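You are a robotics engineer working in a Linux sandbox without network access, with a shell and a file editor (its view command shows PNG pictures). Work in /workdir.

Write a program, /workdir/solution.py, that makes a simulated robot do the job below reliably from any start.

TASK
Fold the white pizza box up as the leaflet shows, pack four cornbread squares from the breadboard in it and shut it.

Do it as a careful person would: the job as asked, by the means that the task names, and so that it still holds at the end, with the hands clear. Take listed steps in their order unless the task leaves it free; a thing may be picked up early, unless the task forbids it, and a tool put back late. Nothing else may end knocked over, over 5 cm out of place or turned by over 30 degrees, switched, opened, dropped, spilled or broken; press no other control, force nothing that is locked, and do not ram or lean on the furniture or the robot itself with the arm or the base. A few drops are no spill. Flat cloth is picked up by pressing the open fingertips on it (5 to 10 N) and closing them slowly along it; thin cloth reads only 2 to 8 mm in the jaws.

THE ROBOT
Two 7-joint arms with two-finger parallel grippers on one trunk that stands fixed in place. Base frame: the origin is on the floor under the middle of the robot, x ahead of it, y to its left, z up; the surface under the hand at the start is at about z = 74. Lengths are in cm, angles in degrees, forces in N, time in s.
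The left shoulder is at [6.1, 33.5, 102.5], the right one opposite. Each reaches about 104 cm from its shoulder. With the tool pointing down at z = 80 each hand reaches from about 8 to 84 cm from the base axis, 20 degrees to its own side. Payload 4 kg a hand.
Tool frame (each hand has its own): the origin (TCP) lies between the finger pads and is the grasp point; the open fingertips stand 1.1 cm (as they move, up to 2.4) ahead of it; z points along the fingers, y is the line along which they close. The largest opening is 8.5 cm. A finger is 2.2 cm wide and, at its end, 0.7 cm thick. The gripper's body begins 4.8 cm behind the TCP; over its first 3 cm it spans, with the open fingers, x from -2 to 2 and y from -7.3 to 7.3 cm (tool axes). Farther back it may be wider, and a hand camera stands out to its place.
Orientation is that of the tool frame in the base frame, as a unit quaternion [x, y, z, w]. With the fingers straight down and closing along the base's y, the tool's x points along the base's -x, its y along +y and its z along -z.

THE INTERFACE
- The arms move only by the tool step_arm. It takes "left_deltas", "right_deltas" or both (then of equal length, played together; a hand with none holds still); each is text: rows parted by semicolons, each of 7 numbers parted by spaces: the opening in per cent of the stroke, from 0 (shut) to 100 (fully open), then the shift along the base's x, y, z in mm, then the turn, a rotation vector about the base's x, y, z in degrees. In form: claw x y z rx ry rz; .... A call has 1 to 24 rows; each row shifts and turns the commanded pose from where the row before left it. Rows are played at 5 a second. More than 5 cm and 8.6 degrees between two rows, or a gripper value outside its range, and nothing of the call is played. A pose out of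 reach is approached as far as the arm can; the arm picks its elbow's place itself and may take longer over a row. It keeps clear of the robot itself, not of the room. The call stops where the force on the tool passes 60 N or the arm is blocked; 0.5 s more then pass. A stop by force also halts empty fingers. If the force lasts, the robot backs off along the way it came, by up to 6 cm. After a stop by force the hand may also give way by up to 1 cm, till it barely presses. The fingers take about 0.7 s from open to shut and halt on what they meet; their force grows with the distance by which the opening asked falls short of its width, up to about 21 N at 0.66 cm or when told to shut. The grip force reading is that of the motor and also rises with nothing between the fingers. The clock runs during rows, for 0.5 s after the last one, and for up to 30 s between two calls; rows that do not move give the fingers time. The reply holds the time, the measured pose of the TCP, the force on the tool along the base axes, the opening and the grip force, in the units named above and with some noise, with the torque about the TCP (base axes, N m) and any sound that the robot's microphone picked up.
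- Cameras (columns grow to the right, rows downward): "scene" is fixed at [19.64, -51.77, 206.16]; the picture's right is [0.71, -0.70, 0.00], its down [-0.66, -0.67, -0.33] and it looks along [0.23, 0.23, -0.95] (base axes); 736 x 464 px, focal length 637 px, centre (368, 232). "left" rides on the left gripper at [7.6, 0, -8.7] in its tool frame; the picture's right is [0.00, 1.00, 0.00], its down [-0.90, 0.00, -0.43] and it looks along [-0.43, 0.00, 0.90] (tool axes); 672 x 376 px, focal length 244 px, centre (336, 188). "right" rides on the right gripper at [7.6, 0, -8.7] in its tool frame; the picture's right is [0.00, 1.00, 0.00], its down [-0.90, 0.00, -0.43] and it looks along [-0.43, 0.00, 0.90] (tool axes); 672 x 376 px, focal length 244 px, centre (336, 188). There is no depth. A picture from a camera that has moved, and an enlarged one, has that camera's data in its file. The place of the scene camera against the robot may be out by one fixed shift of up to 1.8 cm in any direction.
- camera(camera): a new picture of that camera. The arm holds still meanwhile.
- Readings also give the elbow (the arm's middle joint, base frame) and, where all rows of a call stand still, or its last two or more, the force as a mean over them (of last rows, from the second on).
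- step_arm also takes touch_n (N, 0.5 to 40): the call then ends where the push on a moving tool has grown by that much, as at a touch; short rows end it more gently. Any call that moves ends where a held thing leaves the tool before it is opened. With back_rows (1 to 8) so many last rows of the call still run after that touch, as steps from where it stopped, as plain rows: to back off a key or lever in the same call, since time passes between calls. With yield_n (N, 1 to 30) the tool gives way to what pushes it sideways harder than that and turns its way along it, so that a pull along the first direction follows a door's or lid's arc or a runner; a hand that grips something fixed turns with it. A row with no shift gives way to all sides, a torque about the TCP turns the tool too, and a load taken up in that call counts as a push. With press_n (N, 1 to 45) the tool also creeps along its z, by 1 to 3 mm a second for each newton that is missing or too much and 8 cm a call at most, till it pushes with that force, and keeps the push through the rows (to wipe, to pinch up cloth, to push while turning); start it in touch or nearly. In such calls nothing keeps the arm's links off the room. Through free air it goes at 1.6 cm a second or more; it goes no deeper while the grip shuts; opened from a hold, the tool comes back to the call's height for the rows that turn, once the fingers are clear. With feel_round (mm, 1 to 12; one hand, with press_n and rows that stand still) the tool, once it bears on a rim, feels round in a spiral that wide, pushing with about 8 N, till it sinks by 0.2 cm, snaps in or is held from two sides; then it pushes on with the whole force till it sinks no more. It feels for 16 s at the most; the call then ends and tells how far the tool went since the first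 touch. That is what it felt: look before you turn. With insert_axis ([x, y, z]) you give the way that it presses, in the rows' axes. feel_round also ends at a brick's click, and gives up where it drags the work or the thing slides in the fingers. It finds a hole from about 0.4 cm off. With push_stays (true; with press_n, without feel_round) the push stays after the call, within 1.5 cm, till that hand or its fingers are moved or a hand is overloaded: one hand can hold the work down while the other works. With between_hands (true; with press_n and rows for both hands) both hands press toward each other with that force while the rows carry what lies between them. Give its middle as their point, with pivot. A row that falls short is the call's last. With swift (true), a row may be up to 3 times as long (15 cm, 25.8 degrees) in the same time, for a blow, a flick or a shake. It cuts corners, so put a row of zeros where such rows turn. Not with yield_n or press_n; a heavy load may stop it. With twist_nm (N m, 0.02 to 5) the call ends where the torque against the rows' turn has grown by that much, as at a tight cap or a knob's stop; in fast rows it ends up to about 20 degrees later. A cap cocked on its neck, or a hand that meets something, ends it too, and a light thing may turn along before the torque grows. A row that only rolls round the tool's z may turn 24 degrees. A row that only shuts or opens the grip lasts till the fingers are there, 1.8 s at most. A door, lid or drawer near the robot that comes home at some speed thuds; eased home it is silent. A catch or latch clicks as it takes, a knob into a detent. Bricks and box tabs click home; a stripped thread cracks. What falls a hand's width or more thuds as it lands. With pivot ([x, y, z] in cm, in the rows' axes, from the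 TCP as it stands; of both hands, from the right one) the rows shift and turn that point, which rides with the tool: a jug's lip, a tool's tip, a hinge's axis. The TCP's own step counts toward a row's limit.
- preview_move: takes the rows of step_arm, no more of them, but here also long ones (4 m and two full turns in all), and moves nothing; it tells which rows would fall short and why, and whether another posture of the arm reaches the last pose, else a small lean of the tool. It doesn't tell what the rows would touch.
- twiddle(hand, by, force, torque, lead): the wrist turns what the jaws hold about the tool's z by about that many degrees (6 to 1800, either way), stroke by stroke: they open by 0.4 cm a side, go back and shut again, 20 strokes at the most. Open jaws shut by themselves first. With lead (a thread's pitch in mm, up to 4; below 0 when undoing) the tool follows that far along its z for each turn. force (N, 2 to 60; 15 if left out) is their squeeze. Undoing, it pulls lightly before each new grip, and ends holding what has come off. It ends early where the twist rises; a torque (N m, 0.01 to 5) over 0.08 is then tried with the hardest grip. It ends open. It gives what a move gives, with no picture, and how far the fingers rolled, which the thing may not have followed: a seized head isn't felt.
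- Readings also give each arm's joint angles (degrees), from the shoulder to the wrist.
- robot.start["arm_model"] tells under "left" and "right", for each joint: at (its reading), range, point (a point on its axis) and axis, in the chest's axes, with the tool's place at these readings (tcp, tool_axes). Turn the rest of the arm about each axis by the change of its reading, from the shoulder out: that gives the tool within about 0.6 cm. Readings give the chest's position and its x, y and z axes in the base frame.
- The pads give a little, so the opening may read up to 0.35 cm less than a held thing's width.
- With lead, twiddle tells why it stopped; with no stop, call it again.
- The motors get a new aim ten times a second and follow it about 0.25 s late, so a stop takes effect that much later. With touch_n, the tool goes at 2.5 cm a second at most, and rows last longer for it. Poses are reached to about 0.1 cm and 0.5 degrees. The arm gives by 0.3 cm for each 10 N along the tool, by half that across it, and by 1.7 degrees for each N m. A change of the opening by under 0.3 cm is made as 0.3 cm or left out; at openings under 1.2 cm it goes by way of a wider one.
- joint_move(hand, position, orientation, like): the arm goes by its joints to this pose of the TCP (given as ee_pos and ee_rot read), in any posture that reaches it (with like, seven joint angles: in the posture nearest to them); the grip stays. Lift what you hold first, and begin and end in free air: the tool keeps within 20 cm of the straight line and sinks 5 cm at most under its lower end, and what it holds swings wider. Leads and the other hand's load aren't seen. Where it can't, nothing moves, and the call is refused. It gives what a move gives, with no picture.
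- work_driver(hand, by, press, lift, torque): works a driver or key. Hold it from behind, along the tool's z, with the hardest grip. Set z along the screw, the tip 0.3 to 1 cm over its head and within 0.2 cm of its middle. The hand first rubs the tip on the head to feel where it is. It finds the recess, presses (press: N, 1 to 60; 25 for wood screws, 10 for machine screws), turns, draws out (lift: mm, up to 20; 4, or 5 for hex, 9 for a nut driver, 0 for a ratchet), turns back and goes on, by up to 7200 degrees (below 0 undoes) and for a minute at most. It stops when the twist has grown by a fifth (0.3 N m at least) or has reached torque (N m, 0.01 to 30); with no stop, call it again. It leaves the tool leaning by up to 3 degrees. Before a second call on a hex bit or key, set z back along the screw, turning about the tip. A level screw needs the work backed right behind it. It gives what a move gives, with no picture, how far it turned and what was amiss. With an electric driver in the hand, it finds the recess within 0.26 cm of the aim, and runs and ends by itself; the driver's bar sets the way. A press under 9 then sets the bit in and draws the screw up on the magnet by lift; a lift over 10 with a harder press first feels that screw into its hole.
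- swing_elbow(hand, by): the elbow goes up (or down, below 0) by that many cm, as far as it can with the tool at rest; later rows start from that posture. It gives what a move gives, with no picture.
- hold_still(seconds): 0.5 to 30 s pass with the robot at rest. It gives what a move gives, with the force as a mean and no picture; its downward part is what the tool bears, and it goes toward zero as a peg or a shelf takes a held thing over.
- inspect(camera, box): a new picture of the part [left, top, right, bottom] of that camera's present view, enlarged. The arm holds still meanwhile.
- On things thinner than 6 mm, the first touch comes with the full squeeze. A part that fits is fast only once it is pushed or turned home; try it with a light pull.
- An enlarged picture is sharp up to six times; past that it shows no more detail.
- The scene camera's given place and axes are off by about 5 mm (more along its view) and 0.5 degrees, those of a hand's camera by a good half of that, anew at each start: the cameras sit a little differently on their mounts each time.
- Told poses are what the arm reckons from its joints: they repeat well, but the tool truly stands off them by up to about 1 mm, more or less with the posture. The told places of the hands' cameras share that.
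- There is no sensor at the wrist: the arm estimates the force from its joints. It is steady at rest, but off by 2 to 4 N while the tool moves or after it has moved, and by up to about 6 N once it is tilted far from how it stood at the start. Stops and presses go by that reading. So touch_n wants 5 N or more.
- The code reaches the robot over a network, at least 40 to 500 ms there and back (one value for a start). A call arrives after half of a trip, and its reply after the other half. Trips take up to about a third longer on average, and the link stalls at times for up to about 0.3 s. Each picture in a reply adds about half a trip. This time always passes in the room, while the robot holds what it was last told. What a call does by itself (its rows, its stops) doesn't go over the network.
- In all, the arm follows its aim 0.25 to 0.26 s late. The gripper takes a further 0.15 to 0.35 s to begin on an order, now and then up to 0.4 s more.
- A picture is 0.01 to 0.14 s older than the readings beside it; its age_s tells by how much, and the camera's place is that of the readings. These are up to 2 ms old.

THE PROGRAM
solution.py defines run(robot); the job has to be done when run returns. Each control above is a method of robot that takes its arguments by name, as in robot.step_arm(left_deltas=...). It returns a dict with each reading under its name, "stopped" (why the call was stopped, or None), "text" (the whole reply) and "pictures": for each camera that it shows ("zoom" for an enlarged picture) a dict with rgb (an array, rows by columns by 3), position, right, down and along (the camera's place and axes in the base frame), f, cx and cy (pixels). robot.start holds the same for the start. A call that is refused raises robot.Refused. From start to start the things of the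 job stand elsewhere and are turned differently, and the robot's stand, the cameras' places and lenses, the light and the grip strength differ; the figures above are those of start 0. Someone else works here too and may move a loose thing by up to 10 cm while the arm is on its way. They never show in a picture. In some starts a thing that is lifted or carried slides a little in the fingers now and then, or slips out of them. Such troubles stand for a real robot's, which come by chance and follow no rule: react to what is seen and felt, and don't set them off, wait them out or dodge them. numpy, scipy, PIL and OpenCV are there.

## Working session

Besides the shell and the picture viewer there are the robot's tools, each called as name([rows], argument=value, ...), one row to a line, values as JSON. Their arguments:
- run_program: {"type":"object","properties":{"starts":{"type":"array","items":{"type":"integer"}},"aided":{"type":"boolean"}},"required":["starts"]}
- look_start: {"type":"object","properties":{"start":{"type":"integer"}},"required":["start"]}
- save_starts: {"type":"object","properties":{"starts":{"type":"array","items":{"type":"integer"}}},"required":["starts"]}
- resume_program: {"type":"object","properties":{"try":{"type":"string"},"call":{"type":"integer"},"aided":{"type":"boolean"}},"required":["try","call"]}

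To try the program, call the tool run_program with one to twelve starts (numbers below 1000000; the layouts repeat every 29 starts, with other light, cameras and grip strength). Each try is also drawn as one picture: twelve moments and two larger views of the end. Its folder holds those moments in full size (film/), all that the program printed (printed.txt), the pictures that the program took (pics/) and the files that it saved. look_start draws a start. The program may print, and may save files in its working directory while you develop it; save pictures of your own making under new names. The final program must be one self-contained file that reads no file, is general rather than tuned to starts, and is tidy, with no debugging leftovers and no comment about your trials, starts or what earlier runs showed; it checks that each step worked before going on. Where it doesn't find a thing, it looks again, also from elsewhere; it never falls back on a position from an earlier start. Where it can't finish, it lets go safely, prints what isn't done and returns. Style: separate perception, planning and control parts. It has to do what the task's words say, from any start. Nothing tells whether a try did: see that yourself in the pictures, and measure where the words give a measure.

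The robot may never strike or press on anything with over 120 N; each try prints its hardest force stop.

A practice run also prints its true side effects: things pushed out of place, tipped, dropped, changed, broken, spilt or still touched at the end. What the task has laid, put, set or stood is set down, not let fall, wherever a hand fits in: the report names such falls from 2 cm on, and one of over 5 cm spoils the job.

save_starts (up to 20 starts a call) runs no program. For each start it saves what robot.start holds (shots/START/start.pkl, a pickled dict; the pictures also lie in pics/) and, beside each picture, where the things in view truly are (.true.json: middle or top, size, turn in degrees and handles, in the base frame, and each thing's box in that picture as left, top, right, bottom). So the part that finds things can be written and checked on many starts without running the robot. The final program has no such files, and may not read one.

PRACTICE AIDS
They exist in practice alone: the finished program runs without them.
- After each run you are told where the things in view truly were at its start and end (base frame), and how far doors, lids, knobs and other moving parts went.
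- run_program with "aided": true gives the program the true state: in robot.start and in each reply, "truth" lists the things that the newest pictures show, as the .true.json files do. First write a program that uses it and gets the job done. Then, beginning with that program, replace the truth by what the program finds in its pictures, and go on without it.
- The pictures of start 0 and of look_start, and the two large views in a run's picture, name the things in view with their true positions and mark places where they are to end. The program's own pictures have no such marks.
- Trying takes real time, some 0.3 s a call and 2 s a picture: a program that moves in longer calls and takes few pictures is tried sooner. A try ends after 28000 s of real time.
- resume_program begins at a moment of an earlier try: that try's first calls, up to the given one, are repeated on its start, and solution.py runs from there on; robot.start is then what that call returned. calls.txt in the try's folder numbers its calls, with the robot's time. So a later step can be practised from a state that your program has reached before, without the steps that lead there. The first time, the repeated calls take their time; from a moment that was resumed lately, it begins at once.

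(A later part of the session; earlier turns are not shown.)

```bash
cd /workdir && cat src/c_plan.py
```

```text
# ======================================================================================
# Planning: hand poses are (position of the TCP, orientation, opening in cm)
# ======================================================================================
HANDS = ("left", "right")
OTHER = {"left": "right", "right": "left"}
SHOULDER = {"left": vec(6.1, 33.5, 102.5), "right": vec(6.1, -33.5, 102.5)}
UPPER_ARM, FOREARM = 42.0, 31.4
WRIST = 31.0                 # from the TCP back to the wrist joint
REACH = (26.0, 72.5)         # from shoulder to wrist
MOST_ROLL, MOST_BEND = 150.0, 117.0
REST_JOINTS = {"left": [20, 6, 0, 105, 0, 69, -20], "right": [-27, 10, 0, 101, 0, 69, 27]}
CAMERA = vec(7.6, 0, -8.7)
STROKE, PAD = 8.5, 0.6
SPRING = 22.0                # N cm with which a crease resists
GIVE = vec(0.082, 0.05)      # cm per N by which an upright hand gives sideways and upward
HAND_BALLS = np.array([      # x, y, z, radius in the tool frame
    (0, 0, 1.3, 1.1), (0, 0, -1, 1.8), (0, 2.4, -3.5, 2.0), (0, -2.4, -3.5, 2.0), (0, 4.3, -6, 2.3),
    (0, -4.3, -6, 2.3), (0, 0, -7, 3.3), (0, 0, -11, 4.2), (-3.6, 0, -10.2, 2.3), (8, 0, -10, 2.4),
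    (6.5, 2.6, -14.5, 3.0), (6.5, -2.6, -14.5, 3.0), (0, 0, -17, 4.8), (0, 0, -24, 5.0), (0, 0, -31, 6.0)])


# ---- poses and what the arms can do ----------------------------------------------------
def tip_length(opening):
    """How far the fingertips stand ahead of the TCP."""
    return np.interp(opening, [0, 2, 3.5, 5.1, 6.5, 7.5, 8.5], [2.4, 2.38, 2.27, 2.05, 1.75, 1.45, 1.1])


def leaning(x, toward=None, angle=0.0):
    """Fingers down with the camera toward x; the hand then leans by angle."""
    R = axes(-UP, x)
    return turn(np.cross(UP, toward), angle) @ R if angle else R


def tips_at(point, R, opening=0.0, x=0.0, y=0.0):
    """The pose that puts the place (x, y) of the plane of the fingertips on the point."""
    return point - R @ vec(x, y, tip_length(opening)), R, opening


def tip(pose, x=0.0, y=0.0):
    return pose[0] + pose[1] @ vec(x, y, tip_length(pose[2]))


def shifted(pose, by):
    return pose[0] + by, pose[1], pose[2]


def raised(pose, by):
    return shifted(pose, by * UP)


def backed(pose, by):
    return shifted(pose, -by * pose[1][:, 2])


def opened(pose, opening):
    return pose[0], pose[1], opening


def swing_and_twist(R):
    axis = np.cross(-UP, R[:, 2])
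    size = np.linalg.norm(axis)
    swing = axis / size * np.degrees(np.arctan2(size, -R[2, 2])) if size > 1e-6 else np.zeros(3)
    return swing, azimuth(rotation(-swing) @ R[:, 0])


def wrist_offset(hand, pose):
    return pose[0] - WRIST * pose[1][:, 2] - SHOULDER[hand]


def wrist_roll(hand, pose):
    """About the angle of the last joint: 0 with the camera away from the shoulder."""
    return wrap(swing_and_twist(pose[1])[1] - azimuth(wrist_offset(hand, pose)))


def most_roll(hand, poses):
    return max(abs(wrist_roll(hand, pose)) for pose in poses)


def elbows(wrists):
    """Where the elbow is, from the shoulder, when it stands straight above the line to the wrist."""
    span = np.linalg.norm(wrists, axis=-1, keepdims=True)
    ahead = wrists / span
    above = UP - ahead * ahead[..., 2:]
    along = np.minimum((span ** 2 + UPPER_ARM ** 2 - FOREARM ** 2) / (2 * span), UPPER_ARM)
    return along * ahead + np.sqrt(UPPER_ARM ** 2 - along ** 2) * above / np.linalg.norm(above, axis=-1, keepdims=True)


def arm_margins(wrists, fingers):
    """How far an arm is from its limits with its wrist there and its fingers pointing so; 3 degrees count as 1 cm."""
    spans, forearms = np.linalg.norm(wrists, axis=-1), wrists - elbows(wrists)
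    bends = np.degrees(np.arccos((forearms * fingers).sum(axis=-1) / np.linalg.norm(forearms, axis=-1)))
    return np.minimum(np.minimum(spans - REACH[0], REACH[1] - spans), (MOST_BEND - bends) / 3)


def reach_margin(hand, poses):
    return arm_margins(vec(*[wrist_offset(hand, pose) for pose in poses]), vec(*[pose[1][:, 2] for pose in poses])).min()


def balls(poses):
    return np.vstack([np.column_stack([pose[0] + HAND_BALLS[:, :3] @ pose[1].T, HAND_BALLS[:, 3]]) for pose in poses])


def arm_balls(hand, poses):
    """The balls of the hand and of the forearm, with the elbow straight up."""
    wrists = vec(*[wrist_offset(hand, pose) for pose in poses])
    forearms = SHOULDER[hand] + np.vstack(np.linspace(elbows(wrists), wrists, 5)[:-1])
    return np.vstack([balls(poses), np.column_stack([forearms, np.full(len(forearms), 6.5)])])


def gap(some, others):
    """The least distance between two sets of balls or points."""
    distances = np.linalg.norm(some[:, None, :3] - others[:, :3], axis=2)
    return (distances - some[:, 3:].sum(axis=1, keepdims=True) - others[:, 3:].sum(axis=1)).min(initial=np.inf)


def room_gap(room, some):
    return (room.clearance(some[..., :3]) - some[..., 3]).min(axis=-1)


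def steps_between(start, end, step):
    return max(np.linalg.norm(end[0] - start[0]) / step, np.linalg.norm(rotation_vector(end[1] @ start[1].T)) / 8.3, 1)


def part_way(start, end, part):
    return start[0] + part * (end[0] - start[0]), rotation(part * rotation_vector(end[1] @ start[1].T)) @ start[1], end[2]


def within_reach(hand, pose):
    wrist = wrist_offset(hand, pose)
    level = np.hypot(*wrist[:2])
    allowed = np.clip(level, REACH[0] + 2, np.sqrt((REACH[1] - 1) ** 2 - wrist[2] ** 2))
    return shifted(pose, (allowed / level - 1) * wrist * (1, 1, 0))


def route(hand, start, roll, goal, height, other):
    """Up to the height, across with the wrist kept in range and clear of the other hand, and down to the goal."""
    ends = [raised(pose, max(0, height - pose[0][2])) for pose in (start, goal)]
    (swing0, twist0), (swing1, twist1) = (swing_and_twist(pose[1]) for pose in ends)
    twist0 = azimuth(wrist_offset(hand, start)) + roll + wrap(wrist_roll(hand, start) - roll)
    twist1 = azimuth(wrist_offset(hand, goal)) + wrist_roll(hand, goal)
    swept = abs(twist1 - twist0) + np.linalg.norm(swing1 - swing0)
    count = int(np.ceil(max(np.linalg.norm(ends[1][0] - ends[0][0]) / 4.2, swept / 8, 1)))
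    options, obstacle = [], arm_balls(OTHER[hand], [other])
    for bow in sorted(itertools.product(range(-24, 25, 8), repeat=2), key=np.linalg.norm):
        path = [within_reach(hand, (ends[0][0] + u * (ends[1][0] - ends[0][0]) + np.sin(np.pi * u) * vec(*bow, 0),
                                    rotation(swing0 + u * (swing1 - swing0)) @ axes(-UP, heading(twist0 + u * (twist1 - twist0))),
                                    goal[2] if u else start[2]))
                for u in np.linspace(0, 1, count + 1)]
        options.append((gap(arm_balls(hand, path), obstacle) - 0.05 * np.linalg.norm(bow), path))
        if options[-1][0] > min(3, gap(arm_balls(hand, ends), obstacle) - 0.7):
            break
    return max(options, key=lambda option: option[0])[1] + [goal]


def rest_pose(hand):
    return vec(38, 22 if hand == "left" else -50, 102), leaning(EX), 0.0


def view_pose(hand, target, offset, up, opening=0.0):
    """The camera at the offset from its target, or as nearly so as the arm reaches; up is the picture's top."""
    inward = unit((SHOULDER[hand] - target) * (1, 1, 0))
    for short in range(0, 60, 3):
        eye = target + offset + short * inward
        R = axes(target - eye, up) @ turn(EY, 9)
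        pose = eye - R @ CAMERA, R, opening
        if np.linalg.norm(wrist_offset(hand, pose)) < REACH[1] - 2:
            break
    return pose


def holding_pose(box, x, y, toward, angle):
    """Shut fingertips on the flat card at (x, y), the hand leaning with its camera on top."""
    return tips_at(box.point(x, y, CARD), leaning(-toward, toward, angle), x=-0.9)


def base_hold(box, hand):
    """The left hand holds the base down from the front, the right one from the back."""
    side = -1 if hand == "left" else 1
    return holding_pose(box, -1, 4.5 * side, heading(box.yaw + side * 90 + 20), 38)


# ---- creases -----------------------------------------------------------------------------
LENGTH = {"side": WALL, "wing": TUCK, "flap": TUCK, "top": 5.22, "front": 4.92, "back": 4.89}


def along_panel(angle, radius, outside=0.0):
    """From a crease, radius along a panel at this angle and then toward its outer face."""
    return radius * vec(*cos_sin(angle)) + outside * vec(*cos_sin(angle - 90))


def on_panel(angle, radius, outside=CARD / 2):
    return vec(0, CARD / 2) + along_panel(angle, radius, outside)


class Crease:
    """A crease that lies flat on the table, seen in section: u runs outward, z upward."""

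    def __init__(self, box, panel, along=0.0, flip=1):
        _, middle, out, _ = PANELS[panel]
        self.panel, self.out = panel, box.R @ out
        self.axis = flip * np.cross(UP, self.out)
        self.origin = box.point(*middle) + along * np.cross(UP, self.out)
        self.length = LENGTH[panel if isinstance(panel, str) else panel[0]]

    @classmethod
    def for_hand(cls, hand, box, panel, along=0.0):
        """With the hand the way round that rolls its wrist less."""
        return min((cls(box, panel, along, flip) for flip in (1, -1)), key=lambda crease: most_roll(hand, [crease.push(5, 0)]))

    def tips(self, u, z, lean=0.0, opening=0.0, inward=0.0):
        """Fingertips at (u, z), the hand leaning outward; inward picks a place across the tips."""
        R = leaning(self.axis, self.out, lean)
        return tips_at(self.origin + u * self.out + z * UP, R, opening, y=-inward * np.sign(R[:, 1] @ self.out))

    def push(self, u, z, lean=0.0):
        """The inner edge of the shut fingertips at (u, z)."""
        return self.tips(u, z, lean, inward=PAD)

    def straddle(self, outer, lean, opening, squeeze=0.0):
        """Open fingers with the outer one's tip at the given place."""
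        return opened(self.tips(*outer, lean, opening, inward=-opening / 2), max(0.0, opening - squeeze))

    def on_edge(self, angle, thrust, spring, lean=0.0):
        """A finger that bears on the free edge with the thrust and carries it against its spring."""
        return self.push(*(on_panel(angle, self.length, 0.1) - GIVE * along_panel(angle, thrust, spring)), lean)

    def stroke(self, angle, thrust, part=1.0):
        """Like on_edge, with the forces that keep the finger from slipping at this angle."""
        spring = SPRING / self.length * min(1.0, angle / 26)
        if angle > 90:
            thrust = min(thrust, spring / np.tan(np.radians(angle - 90)))
        return self.on_edge(angle, part * thrust, part * spring, np.interp(angle, [87, 130], [0, 12]))

    def sweep(self, angle, part=1.0):
        """A finger that comes from under the raised panel and pushes on its outer face."""
        if angle <= 90:
            place = vec(on_panel(angle, self.length)[0] + 0.65,
                        np.interp(cos_sin(angle)[1], [0.42, 1], [0.3, self.length - 1.25]))
        else:
            place = on_panel(angle, self.length - 0.9) + np.interp(angle, [90, 125], [1, 0]) * vec(0.65, -0.5)
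        spring = part * SPRING / self.length * np.clip((angle - 25) / 20, 0, 1)
        return self.push(*(place - GIVE * along_panel(angle, 0, spring)), np.interp(angle, [87, 130], [0, 12]))

    def outline(self, top):
        """A few poses that stand for the whole of folding the panel to this angle."""
        start = self.push(self.length + 1.5, 0)
        return [start, raised(start, 10)] + [self.stroke(angle, 0, 0) for angle in np.linspace(60, top, 4)]


def rest_angle(top):
    """Where card comes to rest that has been held bent to this angle."""
    return 0.657 * (top - 12.5)


def plan_holds(box, room, panel, along):
    """Ways for the left hand to hold the blank behind this place of a crease: (score, pose, its balls)."""
    _, middle, out, _ = PANELS[panel]
    rims = np.vstack([box.folded({panel: angle}).rims() for angle in (85, 125)])
    standing = rims[rims[:, 2] > TABLE_Z + 1]
    holds = []
    for back, aside, swing, angle in itertools.product((7, 9, 11, 13), (-3, 0, 3), range(-60, 61, 12), (30, 38, 46, 52)):
        spot = vec(*middle, 0) - back * out + (along + aside) * np.cross(UP, out)
        hold = holding_pose(box, *spot[:2], heading(azimuth(SHOULDER["left"] - box.point(*spot)) + swing), angle)
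        parts, margin = balls([hold]), reach_margin("left", [hold, raised(hold, 2)])
        if margin > 0.3 and abs(along + aside) < (9 if panel in SIDES else 6.5):
            clear = min(gap(parts, standing), room_gap(room, parts), 1)
            cost = 0.3 * abs(aside) + 0.06 * angle + 0.1 * back + 0.01 * abs(swing)
            holds += [(min(margin, 3) + 3 * clear - cost, hold, parts)] * int(clear > -0.5)
    return holds


def plan_fold(box, room, panels, tops, failures):
    """How the right hand folds one of these panels while the left holds the blank: (crease, hold, top).

    After failures, the next best place along the creases is taken.
    """
    options = []
    for panel in panels:
        for along in (-5.5, -3, 0, 3, 5.5) if panel in SIDES else (-3, 0, 3):
            holds = plan_holds(box, room, panel, along)
            for flip, top in itertools.product((1, -1), tops):
                crease = Crease(box, panel, along, flip)
                work = crease.outline(top)
                parts, margin = balls(work), reach_margin("right", work)
                clear = min(room_gap(room, parts), tip(work[0])[0] - NEAREST_X + 1.5, 1.5)
                if margin > 1 and clear > -0.7 and most_roll("right", work) < MOST_ROLL:
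                    own = min(margin, 4) + 2 * clear + 0.04 * top - 0.15 * abs(along)
                    gaps = [gap(parts, held) for _, _, held in holds]
                    options += [(own + score + min(between, 3) + 2 * min(between, 1), crease, hold, top)
                                for (score, hold, _), between in zip(holds, gaps)
                                if between > -0.8 and backed(hold, WRIST)[0][1] > work[0][0][1] + 4]
    if not options:
        raise OutOfReach("the hands can't both reach the box")
    best = {}
    for option in sorted(options, key=lambda option: -option[0]):
        best.setdefault(tuple(option[1].origin), option[1:])
    return list(best.values())[failures % min(len(best), 3)]


class Ear:
    """Poses of a hand that takes an ear from above and turns it about its upright crease."""
    TOP = 142

    def __init__(self, hand, box, panel):
        self.box, self.panel, self.start = box, panel, float(np.clip(box.angle(panel), -8, 60))
        rolls = {}
        for self.flip in (1, -1):
            rolls[self.flip] = most_roll(hand, self.outline())
        self.flip = min(rolls, key=rolls.get)

    def pose(self, angle, height=2.7, opening=0.0, wall=90.0):
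        _, sx, sy = self.panel
        R, t = self.box.folded({("side", sx): wall, self.panel: angle}).frame(self.panel)
        return tips_at(R @ vec(sx * (SIDE_X + height), sy * (EAR_Y + 3.6), CARD / 2) + t, R @ axes(-sx * EX, self.flip * EY), opening)

    def approach(self, height):
        return self.pose(self.start, height, 3.5, self.box.angle(("side", self.panel[1])))

    def outline(self):
        return [self.pose(angle) for angle in np.linspace(0, self.TOP, 5)] + [self.pose(0, 8)]


class Front:
    """Poses of the left hand that roll the front wall, its top and the inner wall over the ears."""

    def __init__(self, box):
        self.box = box
        self.near, self.far = (Crease.for_hand("left", box, "front", along) for along in (3, -4.5))

    @staticmethod
    def inner_point(wall, bend, radius, outside=0.0):
        """A place on the inner wall when it is bent by this much against the front wall."""
        top = np.interp(bend, [60, 110, 143, 155, 165, 172, 180], [0, 10, 12, 36, 56, 70, 90])
        return on_panel(wall, LENGTH["front"], 0) + along_panel(wall + top, 0.64) + along_panel(wall + bend, radius, outside)

    def grip(self, wall, bend, radius=2.2, opening=0.0):
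        return self.near.tips(*self.inner_point(wall, bend, radius), 90 - wall - bend, opening)

    def scoop(self):
        """The open hand gets one finger under the front wall and sets it upright."""
        under = [self.far.straddle(place, 50, STROKE) for place in ((8, 6), (7, 2), (3.9, 2))]
        up = [self.far.straddle(on_panel(wall, 4.3), np.interp(wall, [50, 84], [55, 70]) if wall > 50 else 50 + (wall - 30) / 4, STROKE)
              for wall in np.linspace(30, 84, 10)]
        return under + up + [self.far.straddle(on_panel(84, 4.3), 70, opening) for opening in np.linspace(8.1, 4.9, 9)]

    def roll(self):
        """The other finger then turns the inner wall down, till both pinch the double wall."""
        path = []
        for bend in range(45, 181, 5):
            wall = np.interp(bend, [45, 90, 130, 165], [84, 85, 88, 91])
            inner = self.inner_point(wall, bend, np.interp(bend, [80, 180], [3.8, 3.3]), CARD / 2)
            outer = on_panel(wall, np.interp(bend, [45, 90, 120, 145, 180], [4.3, 3.8, 2.7, 1.9, 1.7]))
            across, sag = inner - outer, vec(0, np.interp(bend, [60, 100, 130, 160], [0, 0.3, 0.2, 0]))
            path += [self.far.straddle(outer - sag, max(0, azimuth(across * (-1, 1))), np.linalg.norm(across),
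                                         np.interp(bend, [60, 100], [0, 0.2]))] * 2
        return path

    def top(self):
        """The right fingertips on the top of the double wall."""
        R = leaning(-self.box.R @ EY, self.box.R @ EX, 20)
        return tips_at(self.box.point(7, 0.5 - BASE_Y, 5.55), R, y=-PAD * np.sign(R[2, 1]))


class Lid:
    """Poses for the lid; its angle is that of the back wall and of its own crease together."""
    SPAN, LENGTH = 7.5, FLAP_Y - LID_Y

    def __init__(self, box):
        self.box, self.crease = box, Crease.for_hand("right", box, "back")
        self.out = self.crease.out

    @staticmethod
    def point(angle, radius, outside=0.0, wall=90.0):
        return on_panel(min(angle, wall), LENGTH["back"], 0) + along_panel(angle, radius, outside)

    def flap_point(self, angle, flap, radius, outside=0.0, wall=90.0):
        return self.point(angle, self.LENGTH, 0, wall) + along_panel(angle + flap, radius, outside)

    def base_hold(self):
        """The left fingertips hold the empty box down, from the side."""
        return holding_pose(self.box, -1, -2, self.box.R @ EX, 38)

    def wall_hold(self):
        """The left fingertips hold the full box down by the top of its front wall, out of the lid's way."""
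        return raised(holding_pose(self.box, 5, 0.32 - BASE_Y, heading(self.box.yaw - 35), 46), WALL)

    def by_flap(self, angle, flap, radius=2.4, opening=0.0):
        """The right hand on the flap; a slight pull keeps the lid in line with the back wall."""
        pull = along_panel(angle, np.interp(angle, [0, 60], [0, 0.3]))
        place = self.flap_point(angle, flap, radius, wall=min(0.9 * angle, 89)) + pull
        return self.crease.tips(*place, 90 - angle - flap, opening)

    def astride(self, angle):
        """One finger of the open right hand on the lid; near the end the other backs the back wall."""
        if angle >= 146:
            behind = vec(0.25, 3.8)
            place = min((self.point(angle, radius, CARD / 2) for radius in np.arange(4, 9, 0.05)),
                        key=lambda place: abs(np.linalg.norm(place - behind) - self.SPAN))
            lean = azimuth((place - behind) * (-1, 1))
        else:
            place = self.point(angle, np.interp(angle, [40, 70, 100, 146], [16, 14.5, 11, 6.15]), CARD / 2)
            lean = np.interp(angle, [40, 90, 146], [60, 50, 42])
        return self.crease.tips(*place, lean, self.SPAN, inward=self.SPAN / 2 + np.interp(angle, [100, 140], [0.6, 0]))

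    def behind(self, angle):
        """The open right hand behind the slanting lid, where it can come down past the flap."""
        return shifted(self.astride(angle), 4 * self.out)

    def finger(self, u, z):
        """The edge of the left fingertips, from the front, at this place of the back crease's section."""
        return tips_at(self.box.point(0, BASE_Y + u, z), leaning(-self.out, -self.out, 10), x=-1.1)

    def tucking(self, angle, flap):
        return self.finger(*self.flap_point(angle, flap, 3.0, CARD / 2))


# ---- squares -----------------------------------------------------------------------------
SLOTS = ((-3.4, 3.5), (3.4, 3.5), (-3.4, -3.0), (3.4, -3.0))


def square_grip(foot, ahead, tilt, opening):
    return tips_at(foot + 1.3 * UP + 0.85 * np.tan(np.radians(tilt)) * ahead, leaning(ahead, -ahead, tilt), opening)


def plan_transfer(square, others, box, slot):
    """How the left hand takes a square and sets it down in the box: (grip with the fingers still open, place)."""
    rims = box.rims()
    standing = rims[rims[:, 2] > TABLE_Z + 1]
    options = []
    for quarter, tilt, play in itertools.product(range(4), range(10, 23 if slot[1] < 0 else 39, 4), (1.5, 0.9)):
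        width = square.size[1 - quarter % 2]
        grip = square_grip(square.foot, heading(square.yaw + 90 * quarter), tilt, width)
        place = square_grip(box.point(*slot, CARD + 0.1), box.R @ EY, tilt, width)
        margin = reach_margin("left", [grip, raised(grip, 7), place, raised(place, 7)])
        fingers = vec(*[tip(backed(grip, back), x, side * ((width + play) / 2 + thick))
                        for x in (-1.1, 0, 1.1) for side in (1, -1) for back, thick in ((0, 0), (0, 0.7), (0.65, 1.25))])
        room = min([gap(fingers, standing), gap(balls([grip])[4:], standing)] + [other.distance(fingers) for other in others])
        if margin > 0.5 and room > 0.2 and most_roll("left", [grip]) < MOST_ROLL:
            score = min(margin, 3) + 3 * min(room, 0.7) + 1.5 * play - 0.06 * tilt - 3 * width - 0.005 * most_roll("left", [grip])
            options.append((score, opened(grip, width + play), place))
    return max(options, key=lambda option: option[0])[1:] if options else None


def choose_square(squares, box, slot):
    """The farthest of the squares that the left hand can take to this place, and its grip on it."""
    for square in sorted(squares, key=lambda square: -np.linalg.norm(square.foot - SHOULDER["left"])):
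        plan = slot and plan_transfer(square, [other for other in squares if other is not square], box, slot)
        if plan:
            return square, plan[0]
    raise Trouble("no square can be brought into the box")


def free_slot(box, packed):
    """A place in the box for the next square, as near to one of the usual four as there is room."""
    taken = [box.local(square.foot) for square in packed]
    places = [(np.hypot(x - slot[0], y - slot[1]) + 0.1 * index, (x, y))
              for index, slot in enumerate(SLOTS)
              for x in slot[0] + np.arange(-3, 3.1, 0.25) for y in slot[1] + np.arange(-3, 3.1, 0.25)
              if abs(x) < 4.2 and -4.3 < y < 5.4
              and all(abs(x - other[0]) > 6.2 or abs(y - other[1]) > 5.7 for other in taken)]
    return min(places)[1] if places else None


# ---- where on the table the box is worked on -----------------------------------------------
def side_work(box):
    toward = heading(azimuth(SHOULDER["left"] - box.centre))
    right = Crease.for_hand("right", box, min(SIDES, key=box.angle)).outline(150)
    return {"left": [holding_pose(box, 0, 0, toward, 30), base_hold(box, "left")], "right": right}


def wall_work(box):
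    front = Front(box)
    right = [base_hold(box, "right"), front.top()]
    left = [base_hold(box, "left"), front.grip(0, 66), front.grip(58, 62)]
    left += Crease.for_hand("left", box, "top").outline(90) + front.scoop()[::3] + front.roll()[::18]
    for sx in (1, -1):
        right += Ear("right", box, ("ear", sx, 1)).outline()
        left += Ear("left", box, ("ear", sx, -1)).outline()
    return {"left": left, "right": right}


def lid_work(box):
    lid, toward = Lid(box), heading(azimuth(SHOULDER["left"] - box.point(0, 22)))
    right = [lid.by_flap(angle, 45) for angle in (0, 50, 105)] + [lid.behind(28), lid.astride(171)]
    for panel in WINGS + ["flap"]:
        right += Crease.for_hand("right", box, panel).outline(120)
    left = [raised(holding_pose(box, 0, 22, toward, 42), 8), lid.base_hold(), backed(lid.wall_hold(), 5), lid.tucking(149, 40)]
    left += [raised(square_grip(box.point(*slot), box.R @ EY, 14, 5), 7) for slot in SLOTS]
    return {"left": left, "right": right}


def carried(points, places):
    """Points given in the box's frame, in the room for each of the places (x, y, yaw)."""
    c, s = (value[..., None] for value in cos_sin(places[..., 2]))
    x, y, z = points[:, :3].T
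    return np.stack([places[..., :1] + c * x - s * y, places[..., 1:2] + s * x + c * y, TABLE_Z + z + 0 * c], axis=-1)


def shortfall(value, wanted):
    return np.maximum(0, wanted - value) ** 2


def plan_place(box, room, work, awkward):
    """Where both hands have the most room and reach for the work, away from awkward places; None if the box is there."""
    usual = box.moved(48, -20, 180)
    places = vec(*itertools.product(range(36, 57), range(-36, -3), range(150, 211, 5)), (*box.centre[:2], box.yaw))

    def everywhere(points):
        return carried(usual.local(points[:, :3]), places)

    cost = 0.004 * ((places[:, 0] - 48) ** 2 + (places[:, 1] + 20) ** 2 + wrap(places[:, 2] - 180) ** 2)
    for other in awkward:
        cost += 30 * np.exp(-((places[:, :2] - other.centre[:2]) ** 2).sum(axis=1) / 20 - wrap(places[:, 2] - other.yaw) ** 2 / 200)
    cost += 6 * shortfall(room.clearance(everywhere(usual.rims())).min(axis=1), 1.5)
    for hand, poses in work(usual).items():
        parts = balls(poses)
        parts = parts[parts[:, 2] - parts[:, 3] < TABLE_Z + 14]
        wrists = everywhere(vec(*[SHOULDER[hand] + wrist_offset(hand, pose) for pose in poses]))
        tips = everywhere(vec(*map(tip, poses)))
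        fingers = (tips - wrists) / np.linalg.norm(tips - wrists, axis=2, keepdims=True)
        cost += 2 * shortfall(arm_margins(wrists - SHOULDER[hand], fingers).min(axis=1), 2.5)
        cost += shortfall((room.clearance(everywhere(parts)) - parts[:, 3]).min(axis=1), 1.5)
        cost += 2 * shortfall(np.where(tips[..., 2] < TABLE_Z + 1, tips[..., 0], np.inf).min(axis=1), NEAREST_X)
    step = abs(places[cost.argmin()] - places[-1])
    near = max(step[:2]) < 1.2 and abs(wrap(step[2])) < 3.5
    return None if near or cost[-1] < cost.min() + 2.5 else box.moved(*places[cost.argmin()])


def plan_slide(box, goal, room):
    """How the right hand slides the box to the goal by a raised side: (crease, path of the grip)."""
    turned = wrap(goal.yaw - box.yaw)
    u = np.linspace(0, 1, int(max(np.linalg.norm(goal.centre - box.centre) / 1.5, abs(turned) / 4, 6)) + 1)[:, None]
    bows = vec(*itertools.product(range(-12, 13, 3), range(-12, 13, 3), (-0.9, -0.45, 0, 0.45, 0.9)))[:, None]
    places = (vec(*box.centre[:2], box.yaw) + u * vec(*(goal.centre - box.centre)[:2], turned)
              + u * (1 - u) * bows * (4, 4, turned))

    def everywhere(points):
        return carried(box.local(points[:, :3]), places)

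    rims = everywhere(box.rims()[::2])
    cost = 0.01 * np.abs(bows[:, 0]) @ (1, 1, 5) + shortfall(room.clearance(rims).min(axis=2), 1.5).mean(axis=1) * 10
    cost += shortfall(rims[..., 0].min(axis=(1, 2)), 17) + shortfall(places[..., 0].min(axis=1), NEAREST_X + 5)
    options = []
    for sx, flip in itertools.product((1, -1), repeat=2):
        if box.angle(("side", sx)) > 52:
            crease = Crease(box, ("side", sx), 0, flip)
            grip = crease.tips(0, 2.4)
            wrists = everywhere(vec(SHOULDER["right"] + wrist_offset("right", grip)))[:, :, 0] - SHOULDER["right"]
            bearing = np.degrees(np.arctan2(wrists[..., 1], wrists[..., 0]))
            roll = np.abs(wrist_roll("right", grip) + places[..., 2] - box.yaw - bearing + bearing[:, :1]).max(axis=1)
            parts = balls([grip])
            total = (cost + shortfall(arm_margins(wrists, -UP).min(axis=1), 2) + 0.002 * roll
                     + shortfall(MOST_ROLL, roll) + shortfall((room.clearance(everywhere(parts)) - parts[:, 3]).min(axis=(1, 2)), 0.5))
            path = [Crease(box.moved(*place), ("side", sx), 0, flip).tips(0, 2.4) for place in places[total.argmin()]]
            options.append((total.min(), crease, path))
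    return min(options, key=lambda option: option[0])[1:]
```

```bash
cd /workdir && cat src/d_ctrl.py
```

```text
# ======================================================================================
# Control: the arms
# ======================================================================================
class Arms:
    """Plays paths of poses on the robot and keeps track of what it was last told."""

    def __init__(self, robot):
        self.robot, self.reading, self.clicks = robot, robot.start, 0
        self.aim = {hand: self.pose(hand) for hand in HANDS}

    def pose(self, hand):
        return (vec(*self.reading[hand + "_ee_pos"]), Rotation.from_quat(self.reading[hand + "_ee_rot"]).as_matrix(),
                float(np.clip(self.reading[hand + "_grip_width"], 0, STROKE)))

    def width(self, hand):
        return self.pose(hand)[2]

    def squeeze(self, hand):
        return self.reading[hand + "_gripper_force"]

    def force(self, hand):
        return vec(*self.reading[hand + "_ft_force"])

    def call(self, name, **arguments):
        try:
            reply = getattr(self.robot, name)(**arguments)
        except self.robot.Refused as refusal:
            raise Trouble("the robot refused a call: %s" % refusal)
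        if "left_ee_pos" in reply:
            self.reading = reply
        return reply

    def wait(self, seconds):
        self.call("hold_still", seconds=seconds)

    def rows(self, hand, path):
        return "; ".join(" ".join("%.4f" % number for number in (
            100 * end[2] / STROKE, *(10 * (end[0] - start[0])), *rotation_vector(end[1] @ start[1].T)))
            for start, end in zip([self.aim[hand]] + path, path))

    def follow(self, paths, step=3.0, **options):
        """Moves hands along paths of equal length, in rows of at most step cm.

        It goes on when something slides out from between the fingers; whether that matters is for the caller to check.
        """
        rows, last = [], self.aim
        for poses in zip(*paths.values()):
            goal = dict(zip(paths, poses))
            count = int(np.ceil(max(steps_between(last[hand], goal[hand], step) for hand in goal) - 1e-6))
            rows += [{hand: part_way(last[hand], goal[hand], (index + 1) / count) for hand in goal} for index in range(count)]
            last = goal
        for first in range(0, len(rows), 24):
            part = rows[first:first + 24]
            reply = self.call("step_arm", **options,
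                              **{hand + "_deltas": self.rows(hand, [row[hand] for row in part]) for hand in paths})
            self.clicks += "click" in reply["text"]
            self.aim.update(part[-1])
            if reply["stopped"] or "out of reach" in reply["text"]:
                wanted = dict(self.aim)
                for hand in HANDS:
                    if reply["stopped"] or hand + " hand out of reach" in reply["text"]:
                        self.settle(hand)
                slid = re.search(r"row (\d+).*held thing left", reply["text"])
                if not reply["stopped"]:
                    raise OutOfReach("a place is out of reach")
                if not slid:
                    raise Trouble("a move was cut short (%s)" % reply["stopped"])
                for hand in set(HANDS) - set(paths):
                    self.move(hand, [wanted[hand]], 0.5)
                left_over = rows[min(first + int(slid[1]), len(rows) - 1):]
                return self.follow({hand: [row[hand] for row in left_over] for hand in paths}, step, **options)

    def move(self, hand, path, step=3.0, **options):
        self.follow({hand: path}, step, **options)

    def settle(self, hand):
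        """Takes the measured pose as the aim; for a hand that touches nothing."""
        self.aim[hand] = opened(self.pose(hand), self.aim[hand][2])

    def grip(self, hand, opening):
        self.move(hand, [opened(self.aim[hand], opening)])

    def travel(self, hand, goal, height=88.0, step=4.6, **options):
        roll = self.reading[hand + "_joint angles"][6] * (-1 if hand == "left" else 1)
        path = route(hand, self.aim[hand], roll, goal, height, self.aim[OTHER[hand]])
        self.move(hand, path + [goal], step, **options)
        self.settle(hand)

    def rest(self, hand):
        """Takes a hand out of the way and unwinds its arm, whose joints stray in the course of the work."""
        goal = rest_pose(hand)
        try:
            if np.linalg.norm(self.aim[hand][0] - goal[0]) > 1:
                self.travel(hand, goal)
            if abs(self.reading[hand + "_joint angles"][2]) < 20:
                return
        except Trouble:
            if self.aim[hand][0][2] < goal[0][2] - 5:
                self.move(hand, [raised(self.aim[hand], goal[0][2] - self.aim[hand][0][2])])
        self.call("joint_move", hand=hand, position=goal[0].tolist(),
                  orientation=Rotation.from_matrix(goal[1]).as_quat().tolist(), like=REST_JOINTS[hand])
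        self.settle(hand)

    def lower(self, hand, pose, force=12):
        """The last way in, which is given up if the hand meets something with this force."""
        self.move(hand, [pose], force / 30, touch_n=force)

    def press(self, hand, pose, force, sideways):
        """Bears down on the place with the force, and sideways with the given one."""
        self.move(hand, [raised(pose, 0.5)], 1.5)
        idle, give = self.force(hand), 0.08 * np.eye(3) - 0.04 * np.outer(pose[1][:, 2], pose[1][:, 2])
        offset = felt = np.zeros(3)
        for part in (0.4, 0.8, 1, 1, 1):
            offset = offset - give @ (part * (force * UP - sideways) - felt)
            offset *= min(1, 3.2 / np.linalg.norm(offset))
            self.move(hand, [shifted(pose, offset)], 0.4)
            felt = self.force(hand) - idle
        if felt[2] < force / 2:
            raise Trouble("the %s hand finds nothing to hold down" % hand)

    def lift_off(self, hand):
        """Takes the load off a pressing finger and draws it back."""
        here = opened(self.pose(hand), self.aim[hand][2])
        self.move(hand, [raised(here, 0.1), raised(here, 0.6)], 0.4)
        self.move(hand, [within_reach(hand, backed(raised(here, 2), 7))])

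    def let_go(self):
        """Frees both hands from whatever they touch or hold and takes them away."""
        def unload(hand):
            self.move(hand, [opened(self.pose(hand), self.aim[hand][2])], 0.4)
            if self.aim[hand][2] < self.width(hand) - 0.1:
                self.grip(hand, min(self.width(hand) + 1.5, STROKE))

        def draw_back(hand):
            if self.aim[hand][0][2] < 94:
                self.move(hand, [backed(raised(self.aim[hand], 0.5), 1), backed(raised(self.aim[hand], 1), 7)], 1.0)

        for act, hand in itertools.product((unload, draw_back, self.rest, self.rest), HANDS):
            try:
                act(hand)
            except Trouble:
                continue


# ======================================================================================
# Control: looking
# ======================================================================================
SURVEY = {"right": (vec(56, -22, TABLE_Z), (120, 0, -120)), "left": (vec(56, 4, TABLE_Z), (70, -50))}
VIEW_HEIGHT = 41.0


class Eyes:
    """Takes pictures and keeps what is known of the box, the squares and the room."""

    def __init__(self, arms):
        self.arms, self.errors = arms, {camera: np.zeros(6) for camera in HANDS + ("scene",)}
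        self.box = self.room = None
        self.squares, self.alarm, self.tolerance = [], 0.0, 6.0

    def view(self, camera):
        picture = self.arms.call("camera", camera=camera)["pictures"][camera]
        return View(picture, self.errors[camera], None if camera == "scene" else self.arms.width(camera))

    def view_from(self, hand, target, offset, up):
        self.arms.travel(hand, view_pose(hand, target, offset, up), 92)
        return self.view(hand)

    def look_round(self, hand, shift):
        target, rolls = SURVEY[hand]
        self.arms.rest(OTHER[hand])
        return [self.view_from(hand, target + shift, VIEW_HEIGHT * UP, heading(azimuth(target - SHOULDER[hand]) + roll))
                for roll in rolls]

    def survey(self):
        """Finds the flat blank and, by it, how the cameras sit; then what else is on the table."""
        for shift in (0 * EX, -14 * EY, 8 * EX + 12 * EY):
            views = self.look_round("right", shift)
            box, share = fit_box(views, search_box(views, Box(60, -20, 0), range(0, 360, 5), 60), with_camera=True)
            if share > 0.6:
                self.box, self.errors["right"] = box, views[0].error
                break
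        else:
            raise Trouble("the flat box is not in sight")
        self.arms.rest("right")
        others = {"scene": [self.view("scene")], "left": self.look_round("left", 0 * EX)}
        for camera, doubt in (("scene", 4), ("left", 1)):
            self.errors[camera] = calibrate(others[camera], box, doubt)
        self.squares = merged(square for view in others["left"] + views for square in find_squares(view, box))
        self.room = Room(views + others["left"] + others["scene"], box, self.squares)
        self.arms.rest("left")

    def look_at_box(self, aside):
        middle = self.box.rims().mean(axis=0) * (1, 1, 0) + TABLE_Z * UP
        up = self.box.R @ EX * np.sign(self.box.R[:, 0] @ (middle - SHOULDER["right"]))
        across = 3 * up + aside * 8 * self.box.R @ EY
        try:
            return [self.view_from("right", middle, VIEW_HEIGHT * UP + side * across, up) for side in (1, -1)]
        except Trouble:
            return [self.view("right")]
        finally:
            self.arms.rest("right")

    def find_box(self, changed=()):
        """Measures where the box is and how it is folded; the changed creases may be at any angle."""
        self.arms.rest("left")
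        before = self.box
        for aside in (1, -1, 0, 1):
            box, share = refit_box(self.look_at_box(aside), self.box, changed)
            if share > 0.7:
                self.box = box
                if np.linalg.norm(box.point(0, 20) - before.point(0, 20)) + np.linalg.norm(box.centre - before.centre) < 1.5:
                    self.tolerance = max(self.tolerance, 1.5 * self.alarm)
                self.alarm = 0.0
                return
            self.box = box if share > 0.5 else search_box([self.view("scene")], self.box, range(0, 360, 5), 60)
        raise Trouble("the box is not in sight")

    def confirm(self, *hands):
        """Makes sure that the box is still where it was; an alarm that proves false raises the tolerance."""
        for camera in ("scene",) + hands:
            in_view = balls([self.arms.pose(hand) for hand in HANDS if hand != camera])
            area = wood_instead(self.view(camera), self.box, in_view)
            if area > self.tolerance:
                self.alarm = area
                raise Trouble("the box seems to have been moved")

    def find_packed(self):
        view = self.view_from("left", self.box.centre, 34 * UP - 2 * self.box.R @ EY, EX + 0.4 * self.box.R @ EY)
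        return find_squares(view, self.box, packed=True)

    def find_loose(self):
        """The squares outside the box: first where some were last seen, then all around."""
        known = [np.mean([square.foot for square in self.squares], axis=0)] if self.squares else []
        for target in known + [vec(x, y, TABLE_Z) for x, y in ((62, 10), (52, -4), (72, 0), (56, 24), (62, -18))]:
            view = self.view_from("left", target, 30 * UP, unit((target - SHOULDER["left"]) * (1, 1, 0)))
            squares = find_squares(view, self.box)
            if squares:
                self.squares = squares
                return squares
        raise Trouble("no more squares are in sight")

    def find_again(self, square):
        """The square as the left hand sees it from close by, and the others around it."""
        seen = find_squares(self.view("left"), self.box)
        for found in seen:
            if np.linalg.norm(found.foot - square.foot) < 2:
                return found, [other for other in merged(seen + self.squares) if other is not found]
        raise Trouble("the square is no longer where it was")
```

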